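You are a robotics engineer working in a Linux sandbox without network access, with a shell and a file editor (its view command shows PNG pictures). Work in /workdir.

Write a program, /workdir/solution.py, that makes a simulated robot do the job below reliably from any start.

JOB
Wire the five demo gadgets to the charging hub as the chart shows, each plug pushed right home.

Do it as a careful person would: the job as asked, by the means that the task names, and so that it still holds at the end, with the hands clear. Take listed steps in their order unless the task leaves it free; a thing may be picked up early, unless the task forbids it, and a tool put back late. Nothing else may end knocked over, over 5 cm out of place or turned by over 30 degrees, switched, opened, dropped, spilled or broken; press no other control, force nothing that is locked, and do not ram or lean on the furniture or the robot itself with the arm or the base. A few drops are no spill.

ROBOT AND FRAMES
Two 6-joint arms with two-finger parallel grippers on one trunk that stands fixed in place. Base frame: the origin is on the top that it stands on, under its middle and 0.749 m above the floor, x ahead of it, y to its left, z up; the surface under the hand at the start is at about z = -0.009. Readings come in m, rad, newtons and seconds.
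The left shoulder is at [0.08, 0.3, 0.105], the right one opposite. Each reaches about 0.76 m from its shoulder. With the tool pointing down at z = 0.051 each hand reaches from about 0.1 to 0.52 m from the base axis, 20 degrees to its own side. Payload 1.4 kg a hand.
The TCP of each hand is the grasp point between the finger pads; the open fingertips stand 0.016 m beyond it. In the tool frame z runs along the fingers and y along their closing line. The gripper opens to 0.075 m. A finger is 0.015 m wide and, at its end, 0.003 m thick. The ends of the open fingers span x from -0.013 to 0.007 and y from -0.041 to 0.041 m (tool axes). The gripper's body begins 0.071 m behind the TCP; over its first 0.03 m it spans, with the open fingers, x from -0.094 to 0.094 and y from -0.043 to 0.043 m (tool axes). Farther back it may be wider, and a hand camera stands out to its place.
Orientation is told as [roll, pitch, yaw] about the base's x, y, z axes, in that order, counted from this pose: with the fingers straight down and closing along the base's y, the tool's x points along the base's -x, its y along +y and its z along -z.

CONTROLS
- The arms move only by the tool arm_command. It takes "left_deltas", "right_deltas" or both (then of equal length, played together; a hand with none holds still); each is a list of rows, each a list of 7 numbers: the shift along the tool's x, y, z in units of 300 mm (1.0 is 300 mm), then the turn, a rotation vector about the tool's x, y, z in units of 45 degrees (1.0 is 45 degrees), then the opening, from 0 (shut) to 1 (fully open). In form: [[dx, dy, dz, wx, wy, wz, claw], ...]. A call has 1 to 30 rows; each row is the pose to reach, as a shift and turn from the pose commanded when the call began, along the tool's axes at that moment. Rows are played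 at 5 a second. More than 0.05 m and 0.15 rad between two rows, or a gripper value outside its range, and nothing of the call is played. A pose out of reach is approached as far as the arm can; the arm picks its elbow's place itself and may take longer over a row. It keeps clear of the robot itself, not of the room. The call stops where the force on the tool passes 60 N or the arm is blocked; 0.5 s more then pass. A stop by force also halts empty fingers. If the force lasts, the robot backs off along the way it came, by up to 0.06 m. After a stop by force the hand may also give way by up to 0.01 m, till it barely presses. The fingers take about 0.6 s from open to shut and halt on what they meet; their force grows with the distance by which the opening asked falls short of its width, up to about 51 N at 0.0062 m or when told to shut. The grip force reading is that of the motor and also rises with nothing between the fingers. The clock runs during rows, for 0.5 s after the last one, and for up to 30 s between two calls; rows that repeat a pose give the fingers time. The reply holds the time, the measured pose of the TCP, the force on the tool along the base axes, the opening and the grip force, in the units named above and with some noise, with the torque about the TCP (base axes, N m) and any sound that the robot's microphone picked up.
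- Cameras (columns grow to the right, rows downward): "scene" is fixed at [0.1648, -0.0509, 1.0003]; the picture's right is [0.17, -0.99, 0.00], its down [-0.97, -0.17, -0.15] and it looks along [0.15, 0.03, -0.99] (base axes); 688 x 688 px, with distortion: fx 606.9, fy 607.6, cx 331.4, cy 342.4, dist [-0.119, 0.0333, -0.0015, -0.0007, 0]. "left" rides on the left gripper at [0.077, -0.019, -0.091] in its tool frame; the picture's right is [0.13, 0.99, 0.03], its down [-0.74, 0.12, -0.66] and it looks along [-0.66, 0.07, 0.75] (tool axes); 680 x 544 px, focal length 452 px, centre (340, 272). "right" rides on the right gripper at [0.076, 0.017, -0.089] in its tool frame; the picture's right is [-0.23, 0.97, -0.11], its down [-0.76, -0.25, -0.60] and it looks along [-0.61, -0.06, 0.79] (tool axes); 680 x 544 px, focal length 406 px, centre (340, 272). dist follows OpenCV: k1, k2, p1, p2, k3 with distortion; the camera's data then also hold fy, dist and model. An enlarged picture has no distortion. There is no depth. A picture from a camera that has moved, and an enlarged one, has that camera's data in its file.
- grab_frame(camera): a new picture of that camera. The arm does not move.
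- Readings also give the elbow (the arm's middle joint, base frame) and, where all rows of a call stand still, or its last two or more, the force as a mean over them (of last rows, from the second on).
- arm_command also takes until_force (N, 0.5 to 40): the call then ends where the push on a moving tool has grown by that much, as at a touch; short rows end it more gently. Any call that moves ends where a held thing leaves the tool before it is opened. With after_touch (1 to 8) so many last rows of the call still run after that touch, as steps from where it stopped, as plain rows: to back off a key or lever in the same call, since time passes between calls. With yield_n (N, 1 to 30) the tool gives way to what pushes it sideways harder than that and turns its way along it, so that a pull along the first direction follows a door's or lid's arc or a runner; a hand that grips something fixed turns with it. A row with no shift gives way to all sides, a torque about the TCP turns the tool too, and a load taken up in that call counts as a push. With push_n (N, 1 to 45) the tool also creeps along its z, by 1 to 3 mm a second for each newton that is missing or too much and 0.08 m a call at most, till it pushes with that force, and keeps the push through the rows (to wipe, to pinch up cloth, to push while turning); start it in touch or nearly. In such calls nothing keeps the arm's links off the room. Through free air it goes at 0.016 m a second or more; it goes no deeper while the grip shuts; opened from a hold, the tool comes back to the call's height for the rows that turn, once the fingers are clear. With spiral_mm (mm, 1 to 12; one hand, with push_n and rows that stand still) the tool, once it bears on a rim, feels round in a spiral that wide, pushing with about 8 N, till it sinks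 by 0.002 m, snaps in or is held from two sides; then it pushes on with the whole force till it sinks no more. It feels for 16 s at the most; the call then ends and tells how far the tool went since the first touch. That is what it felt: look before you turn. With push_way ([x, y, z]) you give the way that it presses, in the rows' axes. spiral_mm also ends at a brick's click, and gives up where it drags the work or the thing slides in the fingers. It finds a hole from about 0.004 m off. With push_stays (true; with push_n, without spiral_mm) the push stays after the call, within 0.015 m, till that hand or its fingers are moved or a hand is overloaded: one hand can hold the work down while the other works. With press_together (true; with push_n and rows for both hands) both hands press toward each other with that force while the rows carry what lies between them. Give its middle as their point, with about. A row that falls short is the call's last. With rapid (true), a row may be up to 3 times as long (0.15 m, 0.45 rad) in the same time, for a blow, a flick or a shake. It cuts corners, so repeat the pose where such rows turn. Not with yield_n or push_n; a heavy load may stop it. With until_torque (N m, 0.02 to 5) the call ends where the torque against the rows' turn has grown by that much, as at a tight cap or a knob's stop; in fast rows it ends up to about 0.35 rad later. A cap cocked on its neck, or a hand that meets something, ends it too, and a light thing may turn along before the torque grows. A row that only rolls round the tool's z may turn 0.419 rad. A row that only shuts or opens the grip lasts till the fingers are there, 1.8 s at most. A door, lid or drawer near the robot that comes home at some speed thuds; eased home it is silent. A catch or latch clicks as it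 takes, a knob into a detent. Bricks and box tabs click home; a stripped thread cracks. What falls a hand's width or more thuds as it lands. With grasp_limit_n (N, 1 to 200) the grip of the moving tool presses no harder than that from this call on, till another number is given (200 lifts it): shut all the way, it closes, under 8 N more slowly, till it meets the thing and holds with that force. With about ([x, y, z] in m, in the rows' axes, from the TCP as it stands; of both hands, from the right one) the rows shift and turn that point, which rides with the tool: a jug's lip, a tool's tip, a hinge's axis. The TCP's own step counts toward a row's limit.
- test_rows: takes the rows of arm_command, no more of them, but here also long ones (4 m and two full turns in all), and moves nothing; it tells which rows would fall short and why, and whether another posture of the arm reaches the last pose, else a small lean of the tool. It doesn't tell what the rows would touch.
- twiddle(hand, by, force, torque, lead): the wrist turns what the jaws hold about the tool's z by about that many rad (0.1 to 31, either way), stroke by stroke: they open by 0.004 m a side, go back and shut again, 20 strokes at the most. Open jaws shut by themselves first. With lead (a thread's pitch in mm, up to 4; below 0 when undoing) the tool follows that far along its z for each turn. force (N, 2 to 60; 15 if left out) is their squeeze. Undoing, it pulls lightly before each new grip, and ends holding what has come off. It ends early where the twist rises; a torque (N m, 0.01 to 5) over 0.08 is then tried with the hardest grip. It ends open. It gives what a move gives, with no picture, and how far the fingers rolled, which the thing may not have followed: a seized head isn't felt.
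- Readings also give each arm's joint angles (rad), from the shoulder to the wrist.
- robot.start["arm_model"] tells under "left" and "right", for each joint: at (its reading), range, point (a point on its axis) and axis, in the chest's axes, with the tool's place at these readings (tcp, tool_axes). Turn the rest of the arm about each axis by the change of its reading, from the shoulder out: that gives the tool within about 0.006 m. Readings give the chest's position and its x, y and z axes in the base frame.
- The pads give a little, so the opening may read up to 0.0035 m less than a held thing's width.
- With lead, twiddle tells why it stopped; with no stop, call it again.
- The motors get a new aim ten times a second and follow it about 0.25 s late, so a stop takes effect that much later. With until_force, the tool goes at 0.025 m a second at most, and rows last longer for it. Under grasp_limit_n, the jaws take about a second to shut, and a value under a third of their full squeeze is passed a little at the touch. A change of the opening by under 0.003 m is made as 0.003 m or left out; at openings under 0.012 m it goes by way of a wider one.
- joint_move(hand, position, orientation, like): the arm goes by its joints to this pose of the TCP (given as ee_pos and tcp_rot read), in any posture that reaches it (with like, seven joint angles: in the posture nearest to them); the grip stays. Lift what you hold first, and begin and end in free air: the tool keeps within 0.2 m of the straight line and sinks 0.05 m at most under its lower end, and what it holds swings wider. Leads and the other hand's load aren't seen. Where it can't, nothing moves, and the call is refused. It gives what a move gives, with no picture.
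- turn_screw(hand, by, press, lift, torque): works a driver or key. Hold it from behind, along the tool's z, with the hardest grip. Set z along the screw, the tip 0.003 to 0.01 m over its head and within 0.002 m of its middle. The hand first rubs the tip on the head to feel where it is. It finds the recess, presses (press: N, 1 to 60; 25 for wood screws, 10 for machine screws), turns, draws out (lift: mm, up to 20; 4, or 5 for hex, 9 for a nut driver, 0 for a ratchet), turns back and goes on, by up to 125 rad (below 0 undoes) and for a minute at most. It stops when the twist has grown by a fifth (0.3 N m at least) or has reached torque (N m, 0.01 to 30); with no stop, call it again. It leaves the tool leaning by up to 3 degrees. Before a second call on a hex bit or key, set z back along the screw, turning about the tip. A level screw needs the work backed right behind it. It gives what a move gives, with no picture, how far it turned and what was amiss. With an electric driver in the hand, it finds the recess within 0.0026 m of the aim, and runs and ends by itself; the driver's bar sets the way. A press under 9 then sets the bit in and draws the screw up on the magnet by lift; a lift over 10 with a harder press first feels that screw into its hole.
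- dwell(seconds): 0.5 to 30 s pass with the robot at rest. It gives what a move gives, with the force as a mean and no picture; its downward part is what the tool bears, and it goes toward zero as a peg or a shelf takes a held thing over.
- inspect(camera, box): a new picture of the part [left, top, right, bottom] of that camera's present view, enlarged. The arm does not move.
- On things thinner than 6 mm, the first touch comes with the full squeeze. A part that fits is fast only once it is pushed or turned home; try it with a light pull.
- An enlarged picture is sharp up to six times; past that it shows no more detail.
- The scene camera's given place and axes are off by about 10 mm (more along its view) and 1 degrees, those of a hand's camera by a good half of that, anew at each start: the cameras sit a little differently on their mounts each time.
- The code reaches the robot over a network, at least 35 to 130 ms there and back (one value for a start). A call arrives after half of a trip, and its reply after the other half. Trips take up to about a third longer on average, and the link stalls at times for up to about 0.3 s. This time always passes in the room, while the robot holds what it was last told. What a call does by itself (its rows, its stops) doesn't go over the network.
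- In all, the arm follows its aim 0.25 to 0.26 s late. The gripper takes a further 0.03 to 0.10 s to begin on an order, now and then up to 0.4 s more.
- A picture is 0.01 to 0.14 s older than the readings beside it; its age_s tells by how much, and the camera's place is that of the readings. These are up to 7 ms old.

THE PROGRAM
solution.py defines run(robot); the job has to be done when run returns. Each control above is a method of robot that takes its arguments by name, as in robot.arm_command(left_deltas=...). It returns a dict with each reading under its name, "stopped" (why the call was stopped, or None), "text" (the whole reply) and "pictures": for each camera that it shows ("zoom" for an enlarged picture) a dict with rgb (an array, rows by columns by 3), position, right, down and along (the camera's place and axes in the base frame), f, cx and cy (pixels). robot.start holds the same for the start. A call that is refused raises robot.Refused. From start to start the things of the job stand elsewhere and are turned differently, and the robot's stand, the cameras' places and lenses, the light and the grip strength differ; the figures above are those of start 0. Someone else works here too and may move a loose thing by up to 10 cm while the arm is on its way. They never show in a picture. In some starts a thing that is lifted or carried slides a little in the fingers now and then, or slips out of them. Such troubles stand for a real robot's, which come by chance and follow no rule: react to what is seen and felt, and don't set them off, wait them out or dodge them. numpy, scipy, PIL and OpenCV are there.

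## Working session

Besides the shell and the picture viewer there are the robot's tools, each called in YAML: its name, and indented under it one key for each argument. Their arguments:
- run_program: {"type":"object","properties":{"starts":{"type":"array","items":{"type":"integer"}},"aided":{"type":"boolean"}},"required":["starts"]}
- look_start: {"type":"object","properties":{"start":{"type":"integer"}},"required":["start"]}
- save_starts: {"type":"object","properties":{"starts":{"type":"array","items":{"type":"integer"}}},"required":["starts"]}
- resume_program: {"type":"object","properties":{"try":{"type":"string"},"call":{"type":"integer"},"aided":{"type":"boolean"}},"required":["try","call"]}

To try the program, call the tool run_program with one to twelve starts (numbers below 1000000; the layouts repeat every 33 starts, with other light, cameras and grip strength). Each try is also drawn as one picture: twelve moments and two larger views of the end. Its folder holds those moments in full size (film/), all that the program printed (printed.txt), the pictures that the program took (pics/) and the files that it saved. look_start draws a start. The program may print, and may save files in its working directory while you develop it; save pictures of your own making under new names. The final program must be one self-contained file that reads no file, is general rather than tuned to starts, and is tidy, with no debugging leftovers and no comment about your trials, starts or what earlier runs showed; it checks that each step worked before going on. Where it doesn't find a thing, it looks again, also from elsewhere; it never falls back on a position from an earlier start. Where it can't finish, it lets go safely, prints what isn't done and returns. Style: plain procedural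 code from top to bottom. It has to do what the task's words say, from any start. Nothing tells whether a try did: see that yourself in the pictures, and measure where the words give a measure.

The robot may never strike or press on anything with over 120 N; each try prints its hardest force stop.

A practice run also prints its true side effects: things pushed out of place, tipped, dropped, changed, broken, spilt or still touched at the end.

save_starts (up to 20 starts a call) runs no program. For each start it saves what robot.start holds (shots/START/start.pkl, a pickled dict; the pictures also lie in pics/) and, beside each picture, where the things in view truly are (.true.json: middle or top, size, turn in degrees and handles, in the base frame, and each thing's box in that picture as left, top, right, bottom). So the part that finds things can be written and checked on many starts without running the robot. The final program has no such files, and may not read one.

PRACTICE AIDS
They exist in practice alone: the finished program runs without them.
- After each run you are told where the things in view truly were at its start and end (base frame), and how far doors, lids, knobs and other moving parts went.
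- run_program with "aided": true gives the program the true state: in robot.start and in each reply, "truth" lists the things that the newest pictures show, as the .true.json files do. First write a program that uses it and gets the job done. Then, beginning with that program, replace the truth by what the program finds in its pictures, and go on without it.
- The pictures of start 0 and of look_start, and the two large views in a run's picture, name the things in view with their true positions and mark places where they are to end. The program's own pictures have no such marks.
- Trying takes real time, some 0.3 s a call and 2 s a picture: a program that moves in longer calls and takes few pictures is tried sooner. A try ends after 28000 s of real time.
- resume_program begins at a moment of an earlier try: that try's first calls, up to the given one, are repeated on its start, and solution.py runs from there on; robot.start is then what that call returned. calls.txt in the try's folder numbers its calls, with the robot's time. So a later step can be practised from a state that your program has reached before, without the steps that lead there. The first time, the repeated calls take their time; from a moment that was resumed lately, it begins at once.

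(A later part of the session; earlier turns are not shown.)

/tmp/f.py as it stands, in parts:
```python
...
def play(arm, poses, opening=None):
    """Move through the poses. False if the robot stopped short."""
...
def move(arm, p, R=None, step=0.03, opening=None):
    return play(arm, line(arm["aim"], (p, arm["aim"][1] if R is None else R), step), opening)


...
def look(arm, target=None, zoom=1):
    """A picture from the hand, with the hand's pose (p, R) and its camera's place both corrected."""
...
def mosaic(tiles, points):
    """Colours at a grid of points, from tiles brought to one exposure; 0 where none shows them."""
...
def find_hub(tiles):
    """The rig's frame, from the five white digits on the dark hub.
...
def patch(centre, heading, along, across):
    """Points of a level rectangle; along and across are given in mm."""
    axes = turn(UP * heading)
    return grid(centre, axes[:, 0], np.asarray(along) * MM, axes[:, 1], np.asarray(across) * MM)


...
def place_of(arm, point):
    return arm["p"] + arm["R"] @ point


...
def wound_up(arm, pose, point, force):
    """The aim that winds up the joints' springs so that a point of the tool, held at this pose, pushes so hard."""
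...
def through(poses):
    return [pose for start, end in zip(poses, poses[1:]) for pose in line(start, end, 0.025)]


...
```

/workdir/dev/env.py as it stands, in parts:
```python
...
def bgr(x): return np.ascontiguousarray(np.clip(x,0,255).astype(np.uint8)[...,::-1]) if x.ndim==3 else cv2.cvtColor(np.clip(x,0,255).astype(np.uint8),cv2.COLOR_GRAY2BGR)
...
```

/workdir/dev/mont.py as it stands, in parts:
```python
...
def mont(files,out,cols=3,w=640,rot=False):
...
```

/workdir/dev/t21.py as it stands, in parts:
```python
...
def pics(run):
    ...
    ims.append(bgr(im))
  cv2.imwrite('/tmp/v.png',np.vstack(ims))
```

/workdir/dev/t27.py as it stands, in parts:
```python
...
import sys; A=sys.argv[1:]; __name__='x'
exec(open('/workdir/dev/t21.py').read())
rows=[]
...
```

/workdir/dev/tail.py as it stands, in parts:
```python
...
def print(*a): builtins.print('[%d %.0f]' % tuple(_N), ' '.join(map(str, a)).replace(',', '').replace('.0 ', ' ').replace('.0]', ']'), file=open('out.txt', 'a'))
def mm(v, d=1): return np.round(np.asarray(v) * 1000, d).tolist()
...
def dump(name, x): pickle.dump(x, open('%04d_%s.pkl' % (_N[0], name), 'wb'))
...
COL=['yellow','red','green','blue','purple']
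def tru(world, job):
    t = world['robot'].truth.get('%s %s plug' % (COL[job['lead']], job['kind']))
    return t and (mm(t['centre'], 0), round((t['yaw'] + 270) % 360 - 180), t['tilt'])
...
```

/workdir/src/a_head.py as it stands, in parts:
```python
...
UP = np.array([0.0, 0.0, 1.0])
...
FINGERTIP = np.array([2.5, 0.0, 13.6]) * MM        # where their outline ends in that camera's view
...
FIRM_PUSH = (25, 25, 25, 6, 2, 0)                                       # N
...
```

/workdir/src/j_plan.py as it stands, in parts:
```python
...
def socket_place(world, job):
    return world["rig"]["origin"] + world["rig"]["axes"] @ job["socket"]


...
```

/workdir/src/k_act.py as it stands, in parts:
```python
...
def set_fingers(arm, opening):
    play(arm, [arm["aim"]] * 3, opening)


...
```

```bash
cd /workdir; for d in runs/069_*; do echo "$d: $(cat $d/printed.txt | head -5 | tr '\n' '|')"; done
cat > /tmp/e69.py <<'P'
import numpy as np
D={113:([345,101,12,354,61,12,363,21,12,372,-19,13,382,-59,13],[397,135,61,375,237,59,442,-68,61,421,34,59,467,-169,60]),
114:([402,29,16,395,-14,16,388,-56,16,380,-99,16,373,-141,16],[468,35,62,483,139,63,433,-170,62,448,-66,62,412,-271,62]),
117:([359,84,20,357,41,20,355,-3,20,353,-47,20,350,-91,20],[425,97,65,427,201,66,414,-111,65,416,-7,66,406,-214,66]),
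123:([383,66,9,375,26,9,367,-14,9,359,-54,9,351,-94,9],[447,76,56,466,178,56,405,-128,57,424,-26,57,382,-230,56]),
124:([397,111,11,390,69,11,380,30,12,370,-10,11,358,-49,11],[461,116,60,483,216,56,409,-86,61,437,15,59,385,-187,59]),
126:([298,98,12,295,58,12,297,16,12,296,-25,12,296,-67,12],[361,119,59,359,222,59,357,-89,59,356,15,59,353,-193,59]),
127:([414,138,12,407,97,11,399,55,11,391,13,12,383,-30,12],[479,144,58,498,247,58,440,-60,57,459,43,58,419,-159,58]),
131:([279,198,9,289,158,9,298,118,9,308,77,9,318,37,9],[330,232,58,307,334,57,378,30,57,356,131,56,404,-71,56]),
137:([313,10,16,312,-32,16,311,-73,15,310,-114,16,309,-156,17],[373,29,64,376,133,63,365,-165,59,370,-75,63,360,-278,63]),
119:([336,92,12,338,50,12,341,8,12,343,-34,12,345,-76,13],[396,115,59,389,219,59,407,-93,59,400,11,58,412,-196,59]),
109:([378,100,14,384,60,15,390,20,15,397,-20,15,403,-61,16],[436,132,61,416,234,63,468,-74,61,448,27,61,481,-176,62])}
P
sed -n '/^np.set_print/,$p' /tmp/e63.py >> /tmp/e69.py; python3 /tmp/e69.py;  timeout 500 python3 dev/t24.py $(ls runs | grep ^069_) 2>&1 | tail -40
```

```text
runs/069_start109: 
runs/069_start113: 
runs/069_start114: 
runs/069_start117: 
runs/069_start119: 
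runs/069_start123: 
runs/069_start124: 
runs/069_start126: 
runs/069_start127: 
runs/069_start131: 
runs/069_start137: 
113 hub depth [ 0.2  0.  -0.2 -0.4  0.4] v [ 82.  41.   0. -41. -82.] | gadget depth [58.3 59.4 57.3 59.4 59.4] v [ 104.  208. -104.   -0. -208.]
114 hub depth [-0.2  0.2  0.4 -0.2  0. ] v [ 86.  43.   0. -43. -86.] | gadget depth [63.6 60.6 64.1 61.1 60.6] v [ 104.  209. -104.    1. -207.]
117 hub depth [-0.2  0.   0.2  0.4 -0.4] v [ 87.  44.   0. -44. -88.] | gadget depth [65.1 61.8 64.6 61.4 61.8] v [ 104.  208. -105.   -1. -208.]
123 hub depth [0. 0. 0. 0. 0.] v [ 82.  41.   0. -41. -82.] | gadget depth [60.2 58.2 60.2 58.2 58.2] v [ 104.  208. -104.   -0. -209.]
124 hub depth [-2.6  0.6  0.2  0.  -2.4] v [ 83.  40.   0. -41. -82.] | gadget depth [58.7 56.4 55.9 59.2 56.4] v [ 103.  205. -106.   -1. -210.]
126 hub depth [ 0.8 -1.9  0.4 -0.3  0. ] v [ 82.  42.   0. -41. -83.] | gadget depth [62.7 59.2 61.7 59.2 59.2] v [ 104.  207. -104.   -0. -208.]
127 hub depth [-0.2  0.4  0.2  0.  -0. ] v [ 85.  43.   0. -42. -86.] | gadget depth [61.5 60.5 62.2 61.2 60.5] v [ 103.  208. -105.    0. -206.]
131 hub depth [ 0.   0.4 -0.2 -0.1  0.2] v [ 83.  41.   0. -42. -83.] | gadget depth [57.5 58.9 57.1 59.3 58.9] v [ 104.  208. -104.   -0. -208.]
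137 hub depth [-0.  0.  0. -0.  0.] v [ 83.  41.   0. -41. -83.] | gadget depth [58.  56.9 57.5 59.  56.9] v [ 104.  208.  -90.    0. -203.]
119 hub depth [ 0.  -0.3  0.4  0.1 -0.2] v [ 84.  42.  -0. -42. -84.] | gadget depth [61.2 59.9 60.7 59.4 59.9] v [ 104.  208. -105.   -0. -208.]
109 hub depth [ 0.2 -0.  -0.3  0.4  0. ] v [ 81.  41.   0. -40. -82.] | gadget depth [62.6 58.9 62.  58.  58.9] v [ 104.  208. -105.   -2. -208.]
069_109 0.0 0.0 0.0 0.0 0.0 0.0 0.0 0.0 0.6 0.0
069_113 0.0 0.0 0.2 0.0 0.0 0.0 0.0 0.0 0.0 0.2
069_114 0.0 0.0 0.0 0.0 0.0 0.2 0.0 0.2 0.0 0.0
069_117 0.2 0.0 0.0 0.0 0.0 0.0 0.0 0.0 0.0 0.2
069_119 0.2 0.0 0.0 0.0 0.0 0.0 0.0 0.0 0.0 0.0
069_123 0.0 0.0 0.0 0.0 0.0 0.0 0.0 0.2 0.0 0.2
069_124 0.8 0.2 0.0 0.0 0.0 0.2 0.0 0.2 0.2 0.2
069_126 0.0 0.0 0.0 0.0 0.0 0.2 0.0 0.0 0.2 0.2
069_127 0.6 0.4 0.0 0.2 0.0 0.2 0.2 0.6 0.2 0.6
069_131 0.0 0.0 0.2 0.0 0.0 0.0 0.2 0.0 0.0 0.0
069_137 0.2 0.0 0.4(1.2) 0.2 0.0 0.0 0.0 0.0(1.8) 0.2 0.0
```

```bash
cd /workdir && cat > dev/t28.py <<'P'
"""t28.py RUN[:n].. : the rig in the last overhead look (or the one at picture n)"""
import sys; A=sys.argv[1:]; __name__='x'
exec(open('/workdir/dev/t21.py').read())
rows=[]; C={}
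for a in A:
    run,_,n=a.partition(':')
    if run not in C: G=pics(run); C[run]=G,find_hub(G[0])
    G,rig=C[run]; g=[g for g in G if len(g)>1 and g[0]['n']<=int(n or 1e9)][-1]
    area=patch(rig['origin']+UP*0.04,rig['heading'],np.arange(85,-75,-0.36),np.arange(240,-240,-0.36)); r=bgr(mosaic(g,area))
    cv2.putText(r,run+' %d'%g[0]['n'],(3,14),0,0.5,(0,255,255),1); rows.append(r)
cv2.imwrite('/tmp/v.png',np.vstack(rows))
P
python3 dev/t28.py 069_start124 069_start137
```

```text
(no output)
```

View /tmp/v.png

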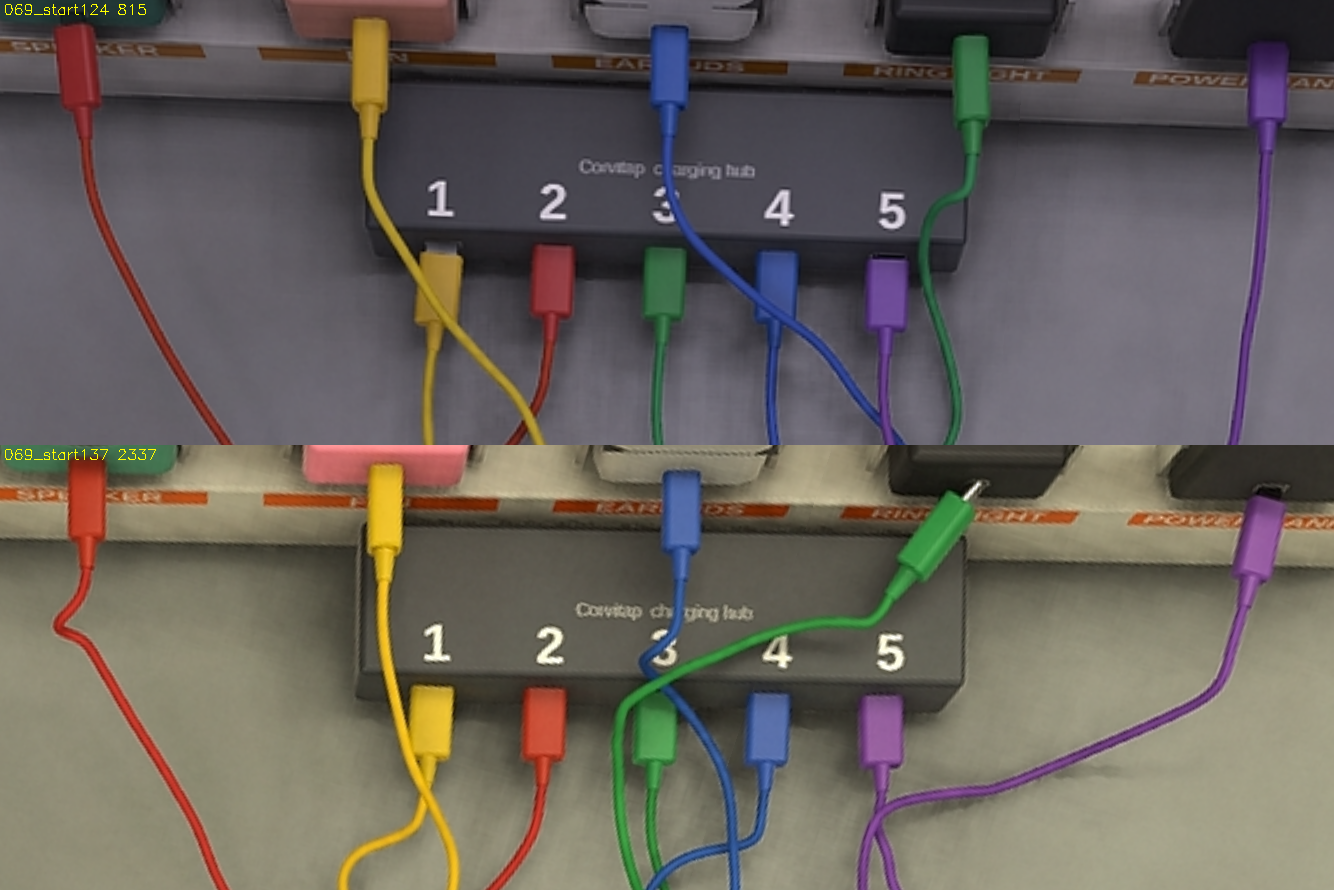

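```bash
cd /workdir
cat dev/tail.py; cat src/b_arm.py; cat src/h_motion.py | sed -n '95,150p'
```

```text
import builtins, pickle, traceback
_N = [0, 0.0]
def print(*a): builtins.print('[%d %.0f]' % tuple(_N), ' '.join(map(str, a)).replace(',', '').replace('.0 ', ' ').replace('.0]', ']'), file=open('out.txt', 'a'))
def mm(v, d=1): return np.round(np.asarray(v) * 1000, d).tolist()
def dg(v, d=1): return np.round(np.degrees(v), d).tolist()
def dump(name, x): pickle.dump(x, open('%04d_%s.pkl' % (_N[0], name), 'wb'))
class _Spy:
    def __init__(s, r): s._r = r; s.start = r.start; s.truth = {}
    def __reduce_ex__(s, p): return dict, ()
    def __getattr__(s, n):
        if n.startswith('_'): raise AttributeError(n)
        f = getattr(s._r, n)
        if n == 'Refused' or not callable(f): return f
        def g(**k):
            x = f(**k); _N[0] += 1; _N[1] = x.get('t', _N[1])
            for t in x.get('truth') or []: s.truth[t['name']] = t
            for l in x['text'].splitlines():
                if l.startswith('heard'): print(l)
            return x
        return g
_run = run
def run(robot):
    np.set_printoptions(precision=4, suppress=True, linewidth=200)
    try: _run(_Spy(robot))
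    except SystemExit: print("LIMIT")
    except Exception: print(traceback.format_exc()); builtins.print(traceback.format_exc()[-200:])

COL=['yellow','red','green','blue','purple']
def tru(world, job):
    t = world['robot'].truth.get('%s %s plug' % (COL[job['lead']], job['kind']))
    return t and (mm(t['centre'], 0), round((t['yaw'] + 270) % 360 - 180), t['tilt'])
def spy(world, arm, job, tag):
    if not SPY or tag != 'stuck': return ''
    dump(tag, look(arm, place_of(arm, FINGER_HEEL) - 0.005 * UP, 2.2))
    return tru(world, job)
def report(world, job, step, pending):
    if _N[1] > LIMIT: raise SystemExit
    plug = job['plug']; print('ORDER', *['%s%s %.1f' % (COL[j['lead']][0], j['kind'][0], awkwardness(world, j)) for j in pending])
    print('JOB', COL[job['lead']], job['kind'], 'turn', job['turns'], plug and (mm(plug['centre'][:2], 0), dg(plug['heading'], 0), mm(plug['width']), round(float(plug['score']), 2)), 'truth', tru(world, job),
          step and (step['action'], step['arm']['name'], round(float(step['cost']), 2), dg(turn_vector(step['grip'][1] @ FINGERS_DOWN), 0), step.get('lay') and (mm(step['lay'][0][:2], 0), dg(np.arctan2(-step['lay'][1][0, 1], step['lay'][1][1, 1]), 0))))
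ALL_AGAIN=0; SPY=1; LIMIT=3000; GADGETS_FIRST=0
# ---------------------------------------------------------------- arms

def make_arm(robot, name):
    """Link lengths, joint zeros and present state of one arm."""
    model = robot.start["arm_model"][name]
    chest = np.array(robot.start["chest position"])
    point, axis = np.array(model["point"]) + chest, np.array(model["axis"])
    tcp, axes = np.array(model["tcp"]) + chest, np.array(model["tool_axes"]).T
    wrist = point[6] + axis[6] * ((point[5] - point[6]) @ axis[6])
    arm = {
        "robot": robot, "name": name, "side": np.sign(point[0, 1]), "base": point[0] * [1, 1, 0],
        "shoulder": (np.linalg.norm((point[1] - point[0])[:2]), point[1, 2]),
        "links": np.linalg.norm(np.diff([point[1], point[3], point[4], wrist], axis=0), axis=1),
        "wrist": axes.T @ (wrist - tcp), "range": np.array(model["range"]), "zero": np.zeros(7),
        "sign": np.sign([axis[0, 2], -1, 0, -1, -1, axis[5, 0], axis[6, 2]]),
        "opening": FULL_OPENING, "heard": "", "lean": np.eye(3), "leans": [], "camera shift": np.zeros(3),
        "errors": np.zeros(7), "overreach": 0.0,
    }
    arm["zero"] = np.array(model["at"]) - joint_angles(arm, tcp, axes)
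    note_readings(arm, robot.start)
    arm["aim"] = arm["p"], arm["R"]
    arm["camera"] = moved(robot.start["pictures"][name], inverse(arm["aim"]))
    return arm


def note_readings(arm, reply):
    name = arm["name"]
    R = Rotation.from_euler("xyz", reply[name + "_tcp_rot"]).as_matrix() @ FINGERS_DOWN
    arm["p"], arm["R"] = offset_pose(arm, (np.array(reply[name + "_ee_pos"]), R), arm["errors"])
    arm["gap"] = reply[name + "_gripper_width"]
    arm["force"] = np.array(reply[name + "_contact_force"])
    arm["t"] = reply["t"]
    arm["heard"] += " ".join(line for line in reply["text"].splitlines() if line.startswith("heard"))


def joint_angles(arm, p, R):
    """Joint angles for a tool pose, or None beyond the arm's length."""
    w = p + R @ arm["wrist"] - arm["base"]
    yaw = np.arctan2(w[1], w[0])
    c, s = np.cos(yaw), np.sin(yaw)
    L = np.array([[c, s, 0], [-s, c, 0], [0, 0, 1]]) @ R
    side, dip = np.arcsin(np.clip(L[1, 2], -1, 1)), np.arctan2(L[2, 2], L[0, 2])
    upper, fore, link = arm["links"]
    r = np.hypot(w[0], w[1]) - link * np.cos(dip) - arm["shoulder"][0]
    z = w[2] - link * np.sin(dip) - arm["shoulder"][1]
    cosine = (r * r + z * z - upper * upper - fore * fore) / (2 * upper * fore)
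    if abs(cosine) > 1:
        return None
    bend = -np.arccos(cosine)
    lift = np.arctan2(z, r) - np.arctan2(fore * np.sin(bend), upper + fore * cosine)
    ahead = np.array([-np.sin(dip), 0, np.cos(dip)])
    roll = np.arctan2(-ahead @ L[:, 1], -ahead @ L[:, 0])
    return arm["zero"] + arm["sign"] * np.array([yaw, lift, 0, bend, dip - lift - bend, side, roll])


def tool_pose(arm, q):
    yaw, lift, _, bend, nod, side, roll = (q - arm["zero"]) * arm["sign"]
    slopes = np.cumsum([lift, bend, nod])
    dip = slopes[2]
    wrist = [arm["shoulder"][0] + arm["links"] @ np.cos(slopes), 0, arm["shoulder"][1] + arm["links"] @ np.sin(slopes)]
    z = np.array([np.cos(side) * np.cos(dip), np.sin(side), np.cos(side) * np.sin(dip)])
    x = turn(-z * roll) @ [np.sin(dip), 0, -np.cos(dip)]
    R = turn(UP * yaw) @ np.column_stack([x, np.cross(z, x), z])
    return turn(UP * yaw) @ wrist + arm["base"] - R @ arm["wrist"], R


def offset_pose(arm, pose, offsets):
    """The tool's pose with the joints turned on by these angles."""
    q = joint_angles(arm, *pose)
    return pose if q is None else tool_pose(arm, q + offsets)


def joint_margin(arm, p, R):
    """Angle left to the nearest joint limit; negative out of reach."""
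    q = joint_angles(arm, p, R)
    if q is None:
        return -1.0
    spare = np.minimum(q - arm["range"][:, 0], arm["range"][:, 1] - q)
    return min(spare[arm["sign"] != 0].min(), q[3] - arm["zero"][3] - 0.3)


def as_rows(arm, poses):
    """The arguments that send the arm through these poses."""
    (p0, R0), *poses = (offset_pose(arm, pose, -arm["errors"]) for pose in [arm["aim"]] + poses)
    rows = [np.r_[R0.T @ (p - p0) / 0.3, turn_vector(R0.T @ R) / (45 * DEG), arm["opening"] / FULL_OPENING].tolist()
            for p, R in poses]
    return {arm["name"] + "_deltas": rows}


def can_follow(arm, poses):
    some = poses[::-(len(poses) // 30 + 1)][::-1]
    return arm["name"] + " hand would fall short" not in arm["robot"].test_rows(**as_rows(arm, some))["text"]


def play(arm, poses, opening=None):
    """Move through the poses. False if the robot stopped short."""
    if opening is not None:
        arm["opening"] = opening
    for first in range(0, len(poses), 30):
        part = poses[first:first + 30]
        try:
            reply = arm["robot"].arm_command(**as_rows(arm, part))
        except arm["robot"].Refused:
            print("STOPPED refused")  # DEV
            return False
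        note_readings(arm, reply)
        if reply["stopped"] or "out of reach" in reply["text"]:
            print("STOPPED", [l[l.find("("):][:70] for l in reply["text"].splitlines() if "stopped" in l or "out of reach" in l], mm(arm["p"], 0))  # DEV
            arm["aim"] = arm["p"], arm["R"]
            return False
        arm["aim"] = part[-1]
    return True


def line(start, end, step):
    """Poses along a straight line, at most one step apart."""
    (p0, R0), (p1, R1) = start, end
    w = turn_vector(R1 @ R0.T)
    count = int(max(np.linalg.norm(p1 - p0) / step, np.linalg.norm(w) / 0.125)) + 1
    return [(p0 + (p1 - p0) * k / count, turn(w * k / count) @ R0) for k in range(1, count + 1)]


def move(arm, p, R=None, step=0.03, opening=None):
    return play(arm, line(arm["aim"], (p, arm["aim"][1] if R is None else R), step), opening)


def swing(arm, start, end, step):
    """Poses of a long move: the wrist turns joint by joint, the tool keeps as straight as the joints allow."""
    q0, q1 = joint_angles(arm, *start), joint_angles(arm, *end)
    if q0 is None or q1 is None:
        return line(start, end, step)
    parts = np.linspace(0, 1, 241)[1:]
    arc = [tool_pose(arm, q0 + (q1 - q0) * t) for t in parts]
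    least = min(joint_margin(arm, *start), joint_margin(arm, *end), 0.06) - 0.02
    for straight in (1.0, 0.7, 0.4, 0.0):
        path = [(p + straight * (start[0] + (end[0] - start[0]) * t - p), R) for t, (p, R) in zip(parts, arc)]
        if all(joint_margin(arm, *pose) > least for pose in path[::12]):
            break
    poses = [start]
    for pose, (p, R) in zip(path, path[1:]):
        if np.linalg.norm(p - poses[-1][0]) > step or np.linalg.norm(R - poses[-1][1]) > 0.18:
            poses.append(pose)
    return poses[1:] + [end]


            travel(world, arm, goal, height=height)
            if np.linalg.norm(arm["p"] - goal[0]) > 0.015:
                print("PARK OFF", mm(arm["p"] - goal[0]))  # DEV
                arm["aim"] = arm["p"], arm["R"]


def place_of(arm, point):
    return arm["p"] + arm["R"] @ point


def close_in(arm, pose, opening):
    """Come to just over a grasp, allowing for how far the hand hangs under its aim."""
    move(arm, pose[0] + UP * (0.02 + max(arm["aim"][0][2] - arm["p"][2], 0)), pose[1], 0.012, opening)


def lower(arm, pose, beyond):
    """Let the fingertips down to this pose and so much beyond, or until something stops them."""
    goal = pose[0] + pose[1] @ FINGER_HEEL - beyond * UP
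    p = arm["aim"][0] + (arm["aim"][1] - pose[1]) @ FINGER_HEEL
    log = []  # DEV
    for count in range(16):
        error = goal - place_of(arm, FINGER_HEEL)
        over_it = count > 1 or np.linalg.norm(error[:2]) < max(0.002, -error[2] - 0.014)
        p = p + error * [0.8, 0.8, 0] + UP * over_it * np.clip(0.6 * error[2], -0.006, -0.003)
        move(arm, p, pose[1], 0.005)
        height = (place_of(arm, FINGER_HEEL) - goal)[2]
        log.append(mm(place_of(arm, FINGER_HEEL) - goal))  # DEV
        stalled = over_it and count > 0 and beyond + 0.013 > height > -error[2] - 0.0007
        if height < 0 or arm["p"][2] - p[2] > (0.007 if stalled else 0.019):
            break
    print("  lower", log[0], [x[2] for x in log], log[-1], mm(arm["p"][2] - p[2]))  # DEV


def wound_up(arm, pose, point, force):
    """The aim that winds up the joints' springs so that a point of the tool, held at this pose, pushes so hard."""
    q = joint_angles(arm, *pose)
    if q is None:
        return pose
    places = np.array([chain(tool_pose(arm, q + change), (point, np.eye(3)))[0] for change in 1e-5 * np.eye(8, 7)])
    levers = (places[:7] - places[7]) / 1e-5
    low, high = arm["range"].T
    return tool_pose(arm, np.clip(q + levers @ force / JOINT_STIFFNESS, low + 0.02, high - 0.02))


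def through(poses):
    return [pose for start, end in zip(poses, poses[1:]) for pose in line(start, end, 0.025)]


def poke(arm, pose, tip, way):
    """Back off, run in to the pose and lean on what is there. Returns how far the tip ends from its place."""
    p, R = pose[0] + arm["lag"], pose[1]
    run_in = [(p - way * back * MM, R) for back in (16, 16, 10, 5, 2, 0)]
    play(arm, through([arm["aim"]] + run_in + [wound_up(arm, (p, R), tip, force * way) for force in (1, 2)]))
    error = place_of(arm, tip) - pose[0] - R @ tip
    arm["lag"] = arm["lag"] - 0.55 * np.clip(error - way * (error @ way), -0.004, 0.004)
    return error
```

```bash
cd /workdir && python3 - <<'P'
import subprocess,sys
sys.argv=['x']; __name__='x'
exec(open('/workdir/dev/t21.py').read())
G=pics('069_start137'); rig=find_hub(G[0]); ims=[]
for g in [g for g in G[2:] if len(g)>1]:
    area=patch(rig['origin']+UP*0.03,rig['heading'],np.arange(85,-150,-1),np.arange(130,-250,-1)); im=bgr(mosaic(g,area))
    cv2.putText(im,str(g[0]['n']),(3,225),0,0.7,(0,255,255),2); ims.append(im)
print(len(ims),[g[0]['n'] for g in G]); mont(ims[-30:],'/tmp/v.png',5,320)
P
```

```text
53 [8, 92, 133, 174, 208, 244, 284, 325, 364, 410, 444, 474, 508, 543, 587, 617, 633, 683, 717, 759, 797, 842, 883, 912, 950, 985, 1023, 1058, 1114, 1158, 1270, 1327, 1362, 1395, 1474, 1541, 1574, 1615, 1657, 1759, 1799, 1836, 1875, 1919, 1965, 2037, 2067, 2098, 2132, 2195, 2206, 2246, 2279, 2317, 2337]
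```

View /tmp/v.png

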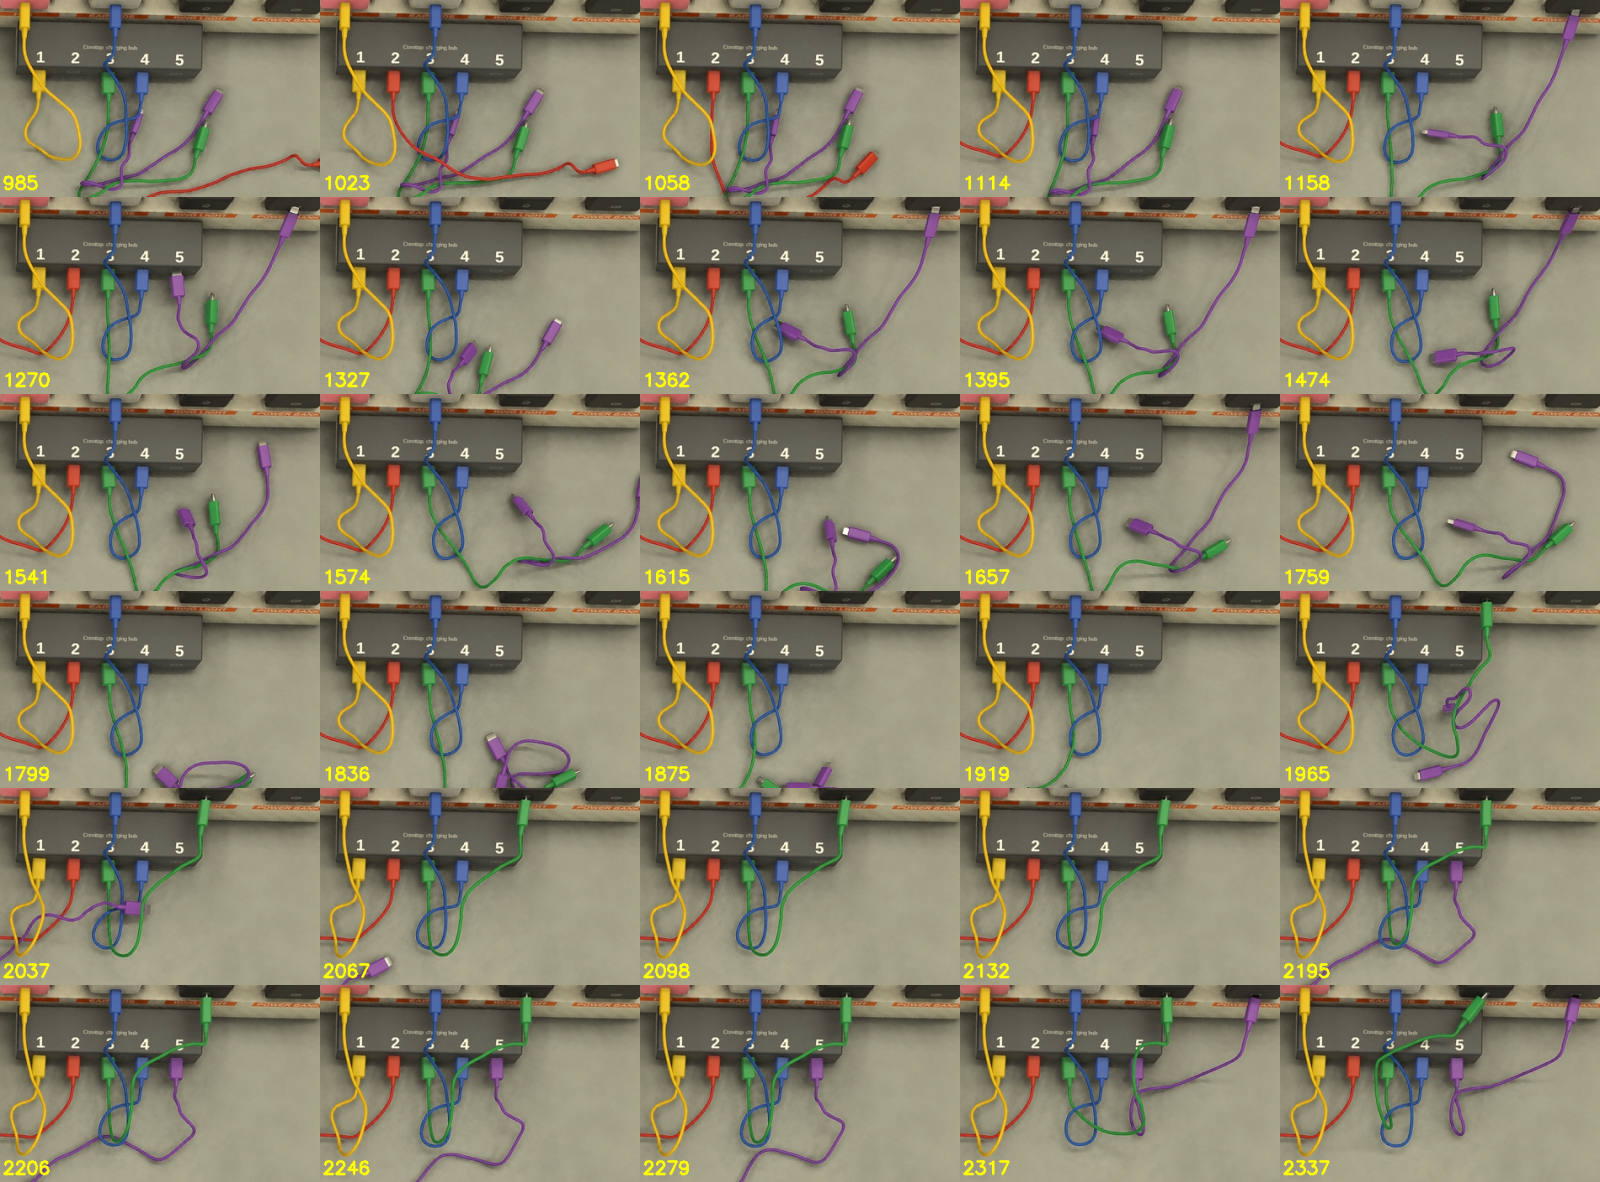

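```bash
cd /workdir && f=$(ls shots/25/pics/*.true.json | head -1); head -c 700 $f; echo; cat build.sh; grep -h "push home\|firm" runs/065_start*/out.txt | cut -c1-200 | head -12; ls -d runs/065_*; cat src/f_hand.py | sed -n 1,131p | grep -n "^def " ; grep -n "def look" -A22 src/*.py | sed -n 1,40p
```

```text
{"time_s": 0.0, "things": [{"name": "yellow lead", "centre": [0.335, 0.101, -0.004], "corners": [[0.292, -0.042, -0.001], [0.292, -0.042, -0.001], [0.379, 0.245, -0.002], [0.379, 0.245, -0.002]], "top_z": -0.001}, {"name": "yellow large plug", "centre": [0.385, 0.264, -0.003], "size": [0.015, 0.008, 0.042], "yaw": -17.0, "tilt": 89, "foot_top_z": [-0.007, 0.002], "box": [245, 0, 330, 46]}, {"name": "yellow round plug", "centre": [0.285, -0.065, -0.001], "size": [0.012, 0.012, 0.05], "yaw": 163.0, "tilt": 90, "foot_top_z": [-0.007, 0.005]}, {"name": "red lead", "centre": [0.178, 0.084, -0.005], "corners": [[0.126, 0.222, -0.003], [0.193, -0.061, -0.003], [0.193, -0.061, -0.003], [0.126, 0.222
#!/bin/bash
# usage: build.sh [experiment]  -> dev build
python3 - "$@" <<'P'
import glob,sys
fs=sorted(glob.glob('/workdir/src/*.py'))+['/workdir/dev/'+x+'.py' for x in sys.argv[1:]]+['/workdir/dev/tail.py']
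s='\n\n\n'.join(open(f).read().strip('\n') for f in fs)+'\n'
compile(s,'solution.py','exec'); open('/workdir/solution.py','w').write(s)
P
[190 218]   push home (2 5.3 2.2 0.9) (2 3.8 0 0.2) (19 10.7 2.9 0.9) (2 8.8 0 0.0) 
[192 222]   firm [-0.8 1.1 0.4] 14.0
[229 277]   push home (2 4.9 2.5 1.2) (2 3.4 0 0.5) (19 10.1 2.8 1.4) (2 8.2 -0 0.4) 
[231 282]   firm [0 0 -0.1] 14.0
[452 541]   push home (2 7.8 1 1.0) (2 6.1 -0 0.0) 
[454 546]   firm [0.1 -0.2 0] 11.5
[559 669]   push home (2 8.3 1.2 1.9) (2 7.4 0 0.5) (19 12 1.9 2.2) (2 9.6 -0.1 0.3) 
[561 674]   firm [0.1 -0.2 0.1] 10.1
[606 736]   push home (2 8.9 1.7 2.2) (2 6.7 0.3 1.0) (19 11.6 2.7 2.1) (2 8.4 0.4 0.9) 
[608 741]   firm [0.4 -0.4 -0.2] 14.0
[692 838]   push home (2 11.7 1.2 1.3) (2 10.1 -0 -0.3) 
[694 843]   firm [0.2 0.1 0.3] 10.4
runs/065_start104
runs/065_start81
runs/065_start86
runs/065_start87
runs/065_start88
runs/065_start89
runs/065_start91
runs/065_start92
1:def body_points(size):
12:def outline(picture, body, p, R):
24:def colour_edges(image, mask, pixels, normals, reach):
40:def fit_outline(picture, mask, reaches, size, start, prior, spread, hidden=None):
74:def fit_plug(picture, hue, *details):
86:def thickest_spot(picture, mask, crossing, expected, radius):
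101:def fingertip_offset(pictures, gap):
src/c_cam.py:49:def look(arm, target=None, zoom=1):
src/c_cam.py-50-    """A picture from the hand, with the hand's pose (p, R) and its camera's place both corrected."""
src/c_cam.py-51-    robot, name, mount = arm["robot"], arm["name"], arm["camera"]
src/c_cam.py-52-    correction = arm["lean"] @ arm["camera shift"], arm["lean"]
src/c_cam.py-53-    if target is None:
src/c_cam.py-54-        picture = robot.grab_frame(camera=name)["pictures"][name]
src/c_cam.py-55-    else:
src/c_cam.py-56-        view = moved(mount, chain((arm["p"], arm["R"]), correction))
src/c_cam.py-57-        picture = enlarge(robot, name, view, project(view, target), zoom)
src/c_cam.py-58-    tool = chain((picture["position"], camera_axes(picture)), inverse((mount["position"], camera_axes(mount))))
src/c_cam.py-59-    p, R = offset_pose(arm, tool, arm["errors"])
src/c_cam.py-60-    picture = moved(moved(picture, inverse(tool)), chain((p, R), correction))
src/c_cam.py-61-    return dict(picture, p=p, R=R @ arm["lean"], gap=arm["gap"])
src/c_cam.py-62-
src/c_cam.py-63-
src/c_cam.py-64-def take_tiles(world, points, pixel_size):
src/c_cam.py-65-    """Enlarged pictures from above that together cover the points at about that size of pixel."""
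src/c_cam.py-66-    view = moved(world["view"], world["view's error"])
src/c_cam.py-67-    size = np.array(view["rgb"].shape[1::-1])
src/c_cam.py-68-    points = points.reshape(-1, 3)
src/c_cam.py-69-    zoom = np.clip(np.median((points - view["position"]) @ view["along"]) / view["f"] / pixel_size, 1.05, 6)
src/c_cam.py-70-    left = project(view, points)
src/c_cam.py-71-    left = left[((left > 0) & (left < size)).all(1)]
--
src/j_plan.py:102:def look_from_above(world):
src/j_plan.py-103-    """Find the leads and their plugs as they lie now, and check those that are plugged in."""
src/j_plan.py-104-    for arm in world["arms"]:
src/j_plan.py-105-        park(world, arm)
src/j_plan.py-106-    area = TABLE_MAP[::10, 30:-30:10]
src/j_plan.py-107-    area = area[in_rig(world, area)[..., 0] < 0.1]
src/j_plan.py-108-    tiles = take_tiles(world, area, 0.8 * MM)
src/j_plan.py-109-    popped = any("pop" in arm["heard"] for arm in world["arms"])
src/j_plan.py-110-    for job in world["jobs"]:
src/j_plan.py-111-        if job["done"] and seated_share(world, job, tiles) < 0.8: print("SEAT", job["name"], seated_share(world, job, tiles), popped)  # DEV
src/j_plan.py-112-        job["done"] = job["done"] and seated_share(world, job, tiles) > (0.6 if popped else 0.3)
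src/j_plan.py-113-        if job["done"]:
src/j_plan.py-114-            job["drawn"] = drawn_out(world, job, tiles)
src/j_plan.py-115-            if job["drawn"] > SEAT_PLAY: print("OUT", job["name"], mm(job["drawn"]))  # DEV
src/j_plan.py-116-            job["done"] = bool(job["drawn"] < PLUG_SIZE[job["kind"]][4] / 2)
src/j_plan.py-117-    for arm in world["arms"]:
```

```bash
cd /workdir && cat > dev/xprobe.py <<'P'
_P = {}
def probe(tag):
    world, arm, job = _P['at']
    name = '%s %s plug' % (COL[job['lead']], job['kind'])
    world['robot'].truth.pop(name, None)
    pic = look(arm, socket_place(world, job) - 0.01 * world['rig']['axes'][:, 0], 1.6)
    if tag in 'AE': dump('probe' + tag, pic)
    t = world['robot'].truth.get(name)
    ax = world['rig']['axes']
    if t: _P.setdefault('t0', np.array(t['centre']))
    _P.setdefault('h0', place_of(arm, FINGERTIP))
    _P['log'].append('%s %s h%.1f f%.0f' % (tag, '%.1f' % mm((np.array(t['centre']) - _P['t0']) @ ax[:, 0]) if t else '?', mm((place_of(arm, FINGERTIP) - _P['h0']) @ ax[:, 0]), arm['force'] @ ax[:, 0]))
    if tag in 'AE': _P['log'].append(str(tru(world, job)))

def seat_firmly(world, arm, job):
    _P.clear(); _P.update(at=(world, arm, job), log=[])
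    rest, inward = arm["aim"], world["rig"]["axes"][:, 0]
    probe('A')
    play(arm, through([rest] + [wound_up(arm, rest, FINGERTIP, force * inward) for force in FIRM_PUSH[:4]]))
    probe('B')
    play(arm, through([arm["aim"]] + [wound_up(arm, rest, FINGERTIP, force * inward) for force in FIRM_PUSH[4:]]))
    probe('C')
    job.update(done=True, hold=(arm, arm["p"], arm["R"]), seat=None)

def let_go(arm):
    set_fingers(arm, max(arm["gap"] + 0.01, 0.016))
    if _P: probe('D')
    move(arm, arm["aim"][0] - 0.03 * arm["aim"][1][:, 2], step=0.01)
    if _P:
        probe('E'); job = _P['at'][2]; print('PROBE', COL[job['lead']], job['kind'], *_P['log']); _P.clear()
P
sed -i 's/LIMIT=3000/LIMIT=1600/' dev/tail.py; ./build.sh xprobe
```

```text
(no output)
```

run_program:
  starts: [124,126,137]
  aided: true

```text
start 124: the program ran to its end; ended at 1085 s after 951 calls; force stops 0; side effects: none; picture: runs/070_start124/film.png
truly, at the start (base frame, m): yellow lead middle [0.353, 0.011, -0.004]; yellow large plug middle [0.408, 0.173, -0.003], turned -25.0 degrees; yellow round plug middle [0.267, -0.132, -0.001], turned 124.0 degrees; red lead middle [0.187, 0.076, -0.005]; red large plug middle [0.13, 0.236, -0.003], turned 15.0 degrees; red small plug middle [0.187, -0.088, -0.003], turned 160.0 degrees; green lead middle [0.315, 0.007, -0.005]; green large plug middle [0.363, 0.16, -0.003], turned -1.0 degrees; green round plug middle [0.356, -0.132, -0.001], turned -125.0 degrees; blue lead middle [0.24, 0.035, -0.001]; blue large plug middle [0.233, 0.197, -0.003], turned -7.0 degrees; blue small plug middle [0.228, -0.131, -0.002], turned 165.0 degrees; purple lead middle [0.295, 0.135, -0.003]; purple large plug middle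 [0.331, 0.288, -0.003], turned 10.0 degrees; purple small plug middle [0.234, -0.017, -0.002], turned 170.0 degrees; camera module middle [0.303, -0.389, 0.008], turned -104.0 degrees
truly, at the end (base frame, m): yellow lead middle [0.357, 0.088, 0.023]; yellow large plug middle [0.399, 0.115, 0.013], turned -103.0 degrees; yellow round plug middle [0.463, 0.115, 0.059], turned -102.0 degrees; red lead middle [0.366, 0.156, 0.058]; red large plug middle [0.388, 0.074, 0.013], turned -106.0 degrees; red small plug middle [0.488, 0.217, 0.059], turned -106.0 degrees; green lead middle [0.328, -0.003, 0.013]; green large plug middle [0.377, 0.031, 0.013], turned -107.0 degrees; green round plug middle [0.412, -0.086, 0.06], turned -103.0 degrees; blue lead middle [0.328, -0.01, 0.024]; blue large plug middle [0.366, -0.012, 0.013], turned -104.0 degrees; blue small plug middle [0.437, 0.015, 0.059], turned -104.0 degrees; purple lead middle [0.334, -0.091, 0.015]; purple large plug middle [0.355, -0.053, 0.013], turned -109.0 degrees; purple small plug middle [0.385, -0.186, 0.059], turned -104.0 degrees; chassis middle [0.157, -0.496, 0.004], turned -88.0 degrees

start 126: the program ran to its end; ended at 1439 s after 1416 calls; force stops 0; side effects: none; picture: runs/070_start126/film.png
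truly, at the start (base frame, m): yellow lead middle [0.294, -0.039, -0.003]; yellow large plug middle [0.285, 0.132, -0.003], turned 1.0 degrees; yellow round plug middle [0.298, -0.21, -0.001], turned 176.0 degrees; red lead middle [0.101, -0.018, -0.004]; red large plug middle [0.077, 0.149, -0.003], turned -1.0 degrees; red small plug middle [0.148, -0.179, -0.002], turned -179.0 degrees; green lead middle [0.185, 0.013, -0.004]; green large plug middle [0.147, 0.176, -0.003], turned 15.0 degrees; green round plug middle [0.182, -0.157, -0.001], turned 172.0 degrees; blue lead middle [0.283, -0.12, -0.004]; blue large plug middle [0.299, 0.05, -0.002], turned 0.0 degrees; blue small plug middle [0.267, -0.289, -0.002], turned 178.0 degrees; purple lead middle [0.252, 0.148, -0.004]; purple large plug middle [0.278, 0.313, -0.003], turned -18.0 degrees; purple small plug middle [0.256, -0.015, -0.002], turned 166.0 degrees; camera module middle [0.32, -0.41, 0.008], turned -91.0 degrees
truly, at the end (base frame, m): yellow lead middle [0.261, 0.072, 0.019]; yellow large plug middle [0.298, 0.098, 0.012], turned -91.0 degrees; yellow round plug middle [0.361, 0.118, 0.059], turned -90.0 degrees; red lead middle [0.253, 0.138, 0.051]; red large plug middle [0.298, 0.057, 0.012], turned -91.0 degrees; red small plug middle [0.359, 0.223, 0.06], turned -91.0 degrees; green lead middle [0.248, -0.056, 0.02]; green large plug middle [0.297, 0.016, 0.012], turned -92.0 degrees; green round plug middle [0.357, -0.089, 0.059], turned -90.0 degrees; blue lead middle [0.256, -0.03, 0.017]; blue large plug middle [0.296, -0.025, 0.012], turned -91.0 degrees; blue small plug middle [0.356, 0.015, 0.059], turned -91.0 degrees; purple lead middle [0.245, -0.149, 0.019]; purple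 large plug middle [0.296, -0.067, 0.012], turned -91.0 degrees; purple small plug middle [0.353, -0.193, 0.059], turned -91.0 degrees; chassis middle [0.195, -0.551, 0.004], turned -86.0 degrees

start 137: the program ran to its end; ended at 1116 s after 1025 calls; force stops 0; side effects: none; picture: runs/070_start137/film.png
truly, at the start (base frame, m): yellow lead middle [0.27, -0.057, 0.004]; yellow large plug middle [0.217, 0.08, 0.004], turned 27.0 degrees; yellow round plug middle [0.31, -0.219, 0.003], turned -171.0 degrees; red lead middle [0.161, -0.194, 0.001]; red large plug middle [0.14, -0.042, 0.002], turned -19.0 degrees; red small plug middle [0.254, -0.314, 0.004], turned -123.0 degrees; green lead middle [0.272, -0.135, 0.003]; green large plug middle [0.179, 0.0, 0.002], turned 50.0 degrees; green round plug middle [0.315, -0.3, 0.003], turned -171.0 degrees; blue lead middle [0.247, -0.131, 0.003]; blue large plug middle [0.21, 0.017, 0.002], turned 30.0 degrees; blue small plug middle [0.165, -0.25, 0.002], turned 112.0 degrees; purple lead middle [0.251, -0.084, 0.002]; purple large plug middle [0.304, 0.058, 0.004], turned -56.0 degrees; purple small plug middle [0.227, -0.252, 0.002], turned 174.0 degrees; wiring chart middle [0.541, -0.195, 0.207], turned -92.0 degrees
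truly, at the end (base frame, m): yellow lead middle [0.288, -0.008, 0.02]; yellow large plug middle [0.314, 0.01, 0.016], turned -92.0 degrees; yellow round plug middle [0.373, 0.029, 0.064], turned -91.0 degrees; red lead middle [0.275, 0.063, 0.038]; red large plug middle [0.312, -0.031, 0.016], turned -93.0 degrees; red small plug middle [0.376, 0.133, 0.064], turned -91.0 degrees; green lead middle [0.298, -0.102, 0.05]; green large plug middle [0.311, -0.073, 0.016], turned -91.0 degrees; green round plug middle [0.367, -0.179, 0.064], turned -89.0 degrees; blue lead middle [0.273, -0.08, 0.037]; blue large plug middle [0.31, -0.114, 0.016], turned -93.0 degrees; blue small plug middle [0.37, -0.075, 0.064], turned -90.0 degrees; purple lead middle [0.256, -0.23, 0.024]; purple large plug middle [0.309, -0.156, 0.016], turned -88.0 degrees; purple small plug middle [0.365, -0.283, 0.063], turned -90.0 degrees; front cover middle [0.205, -0.51, 0.007], turned -114.0 degrees
```

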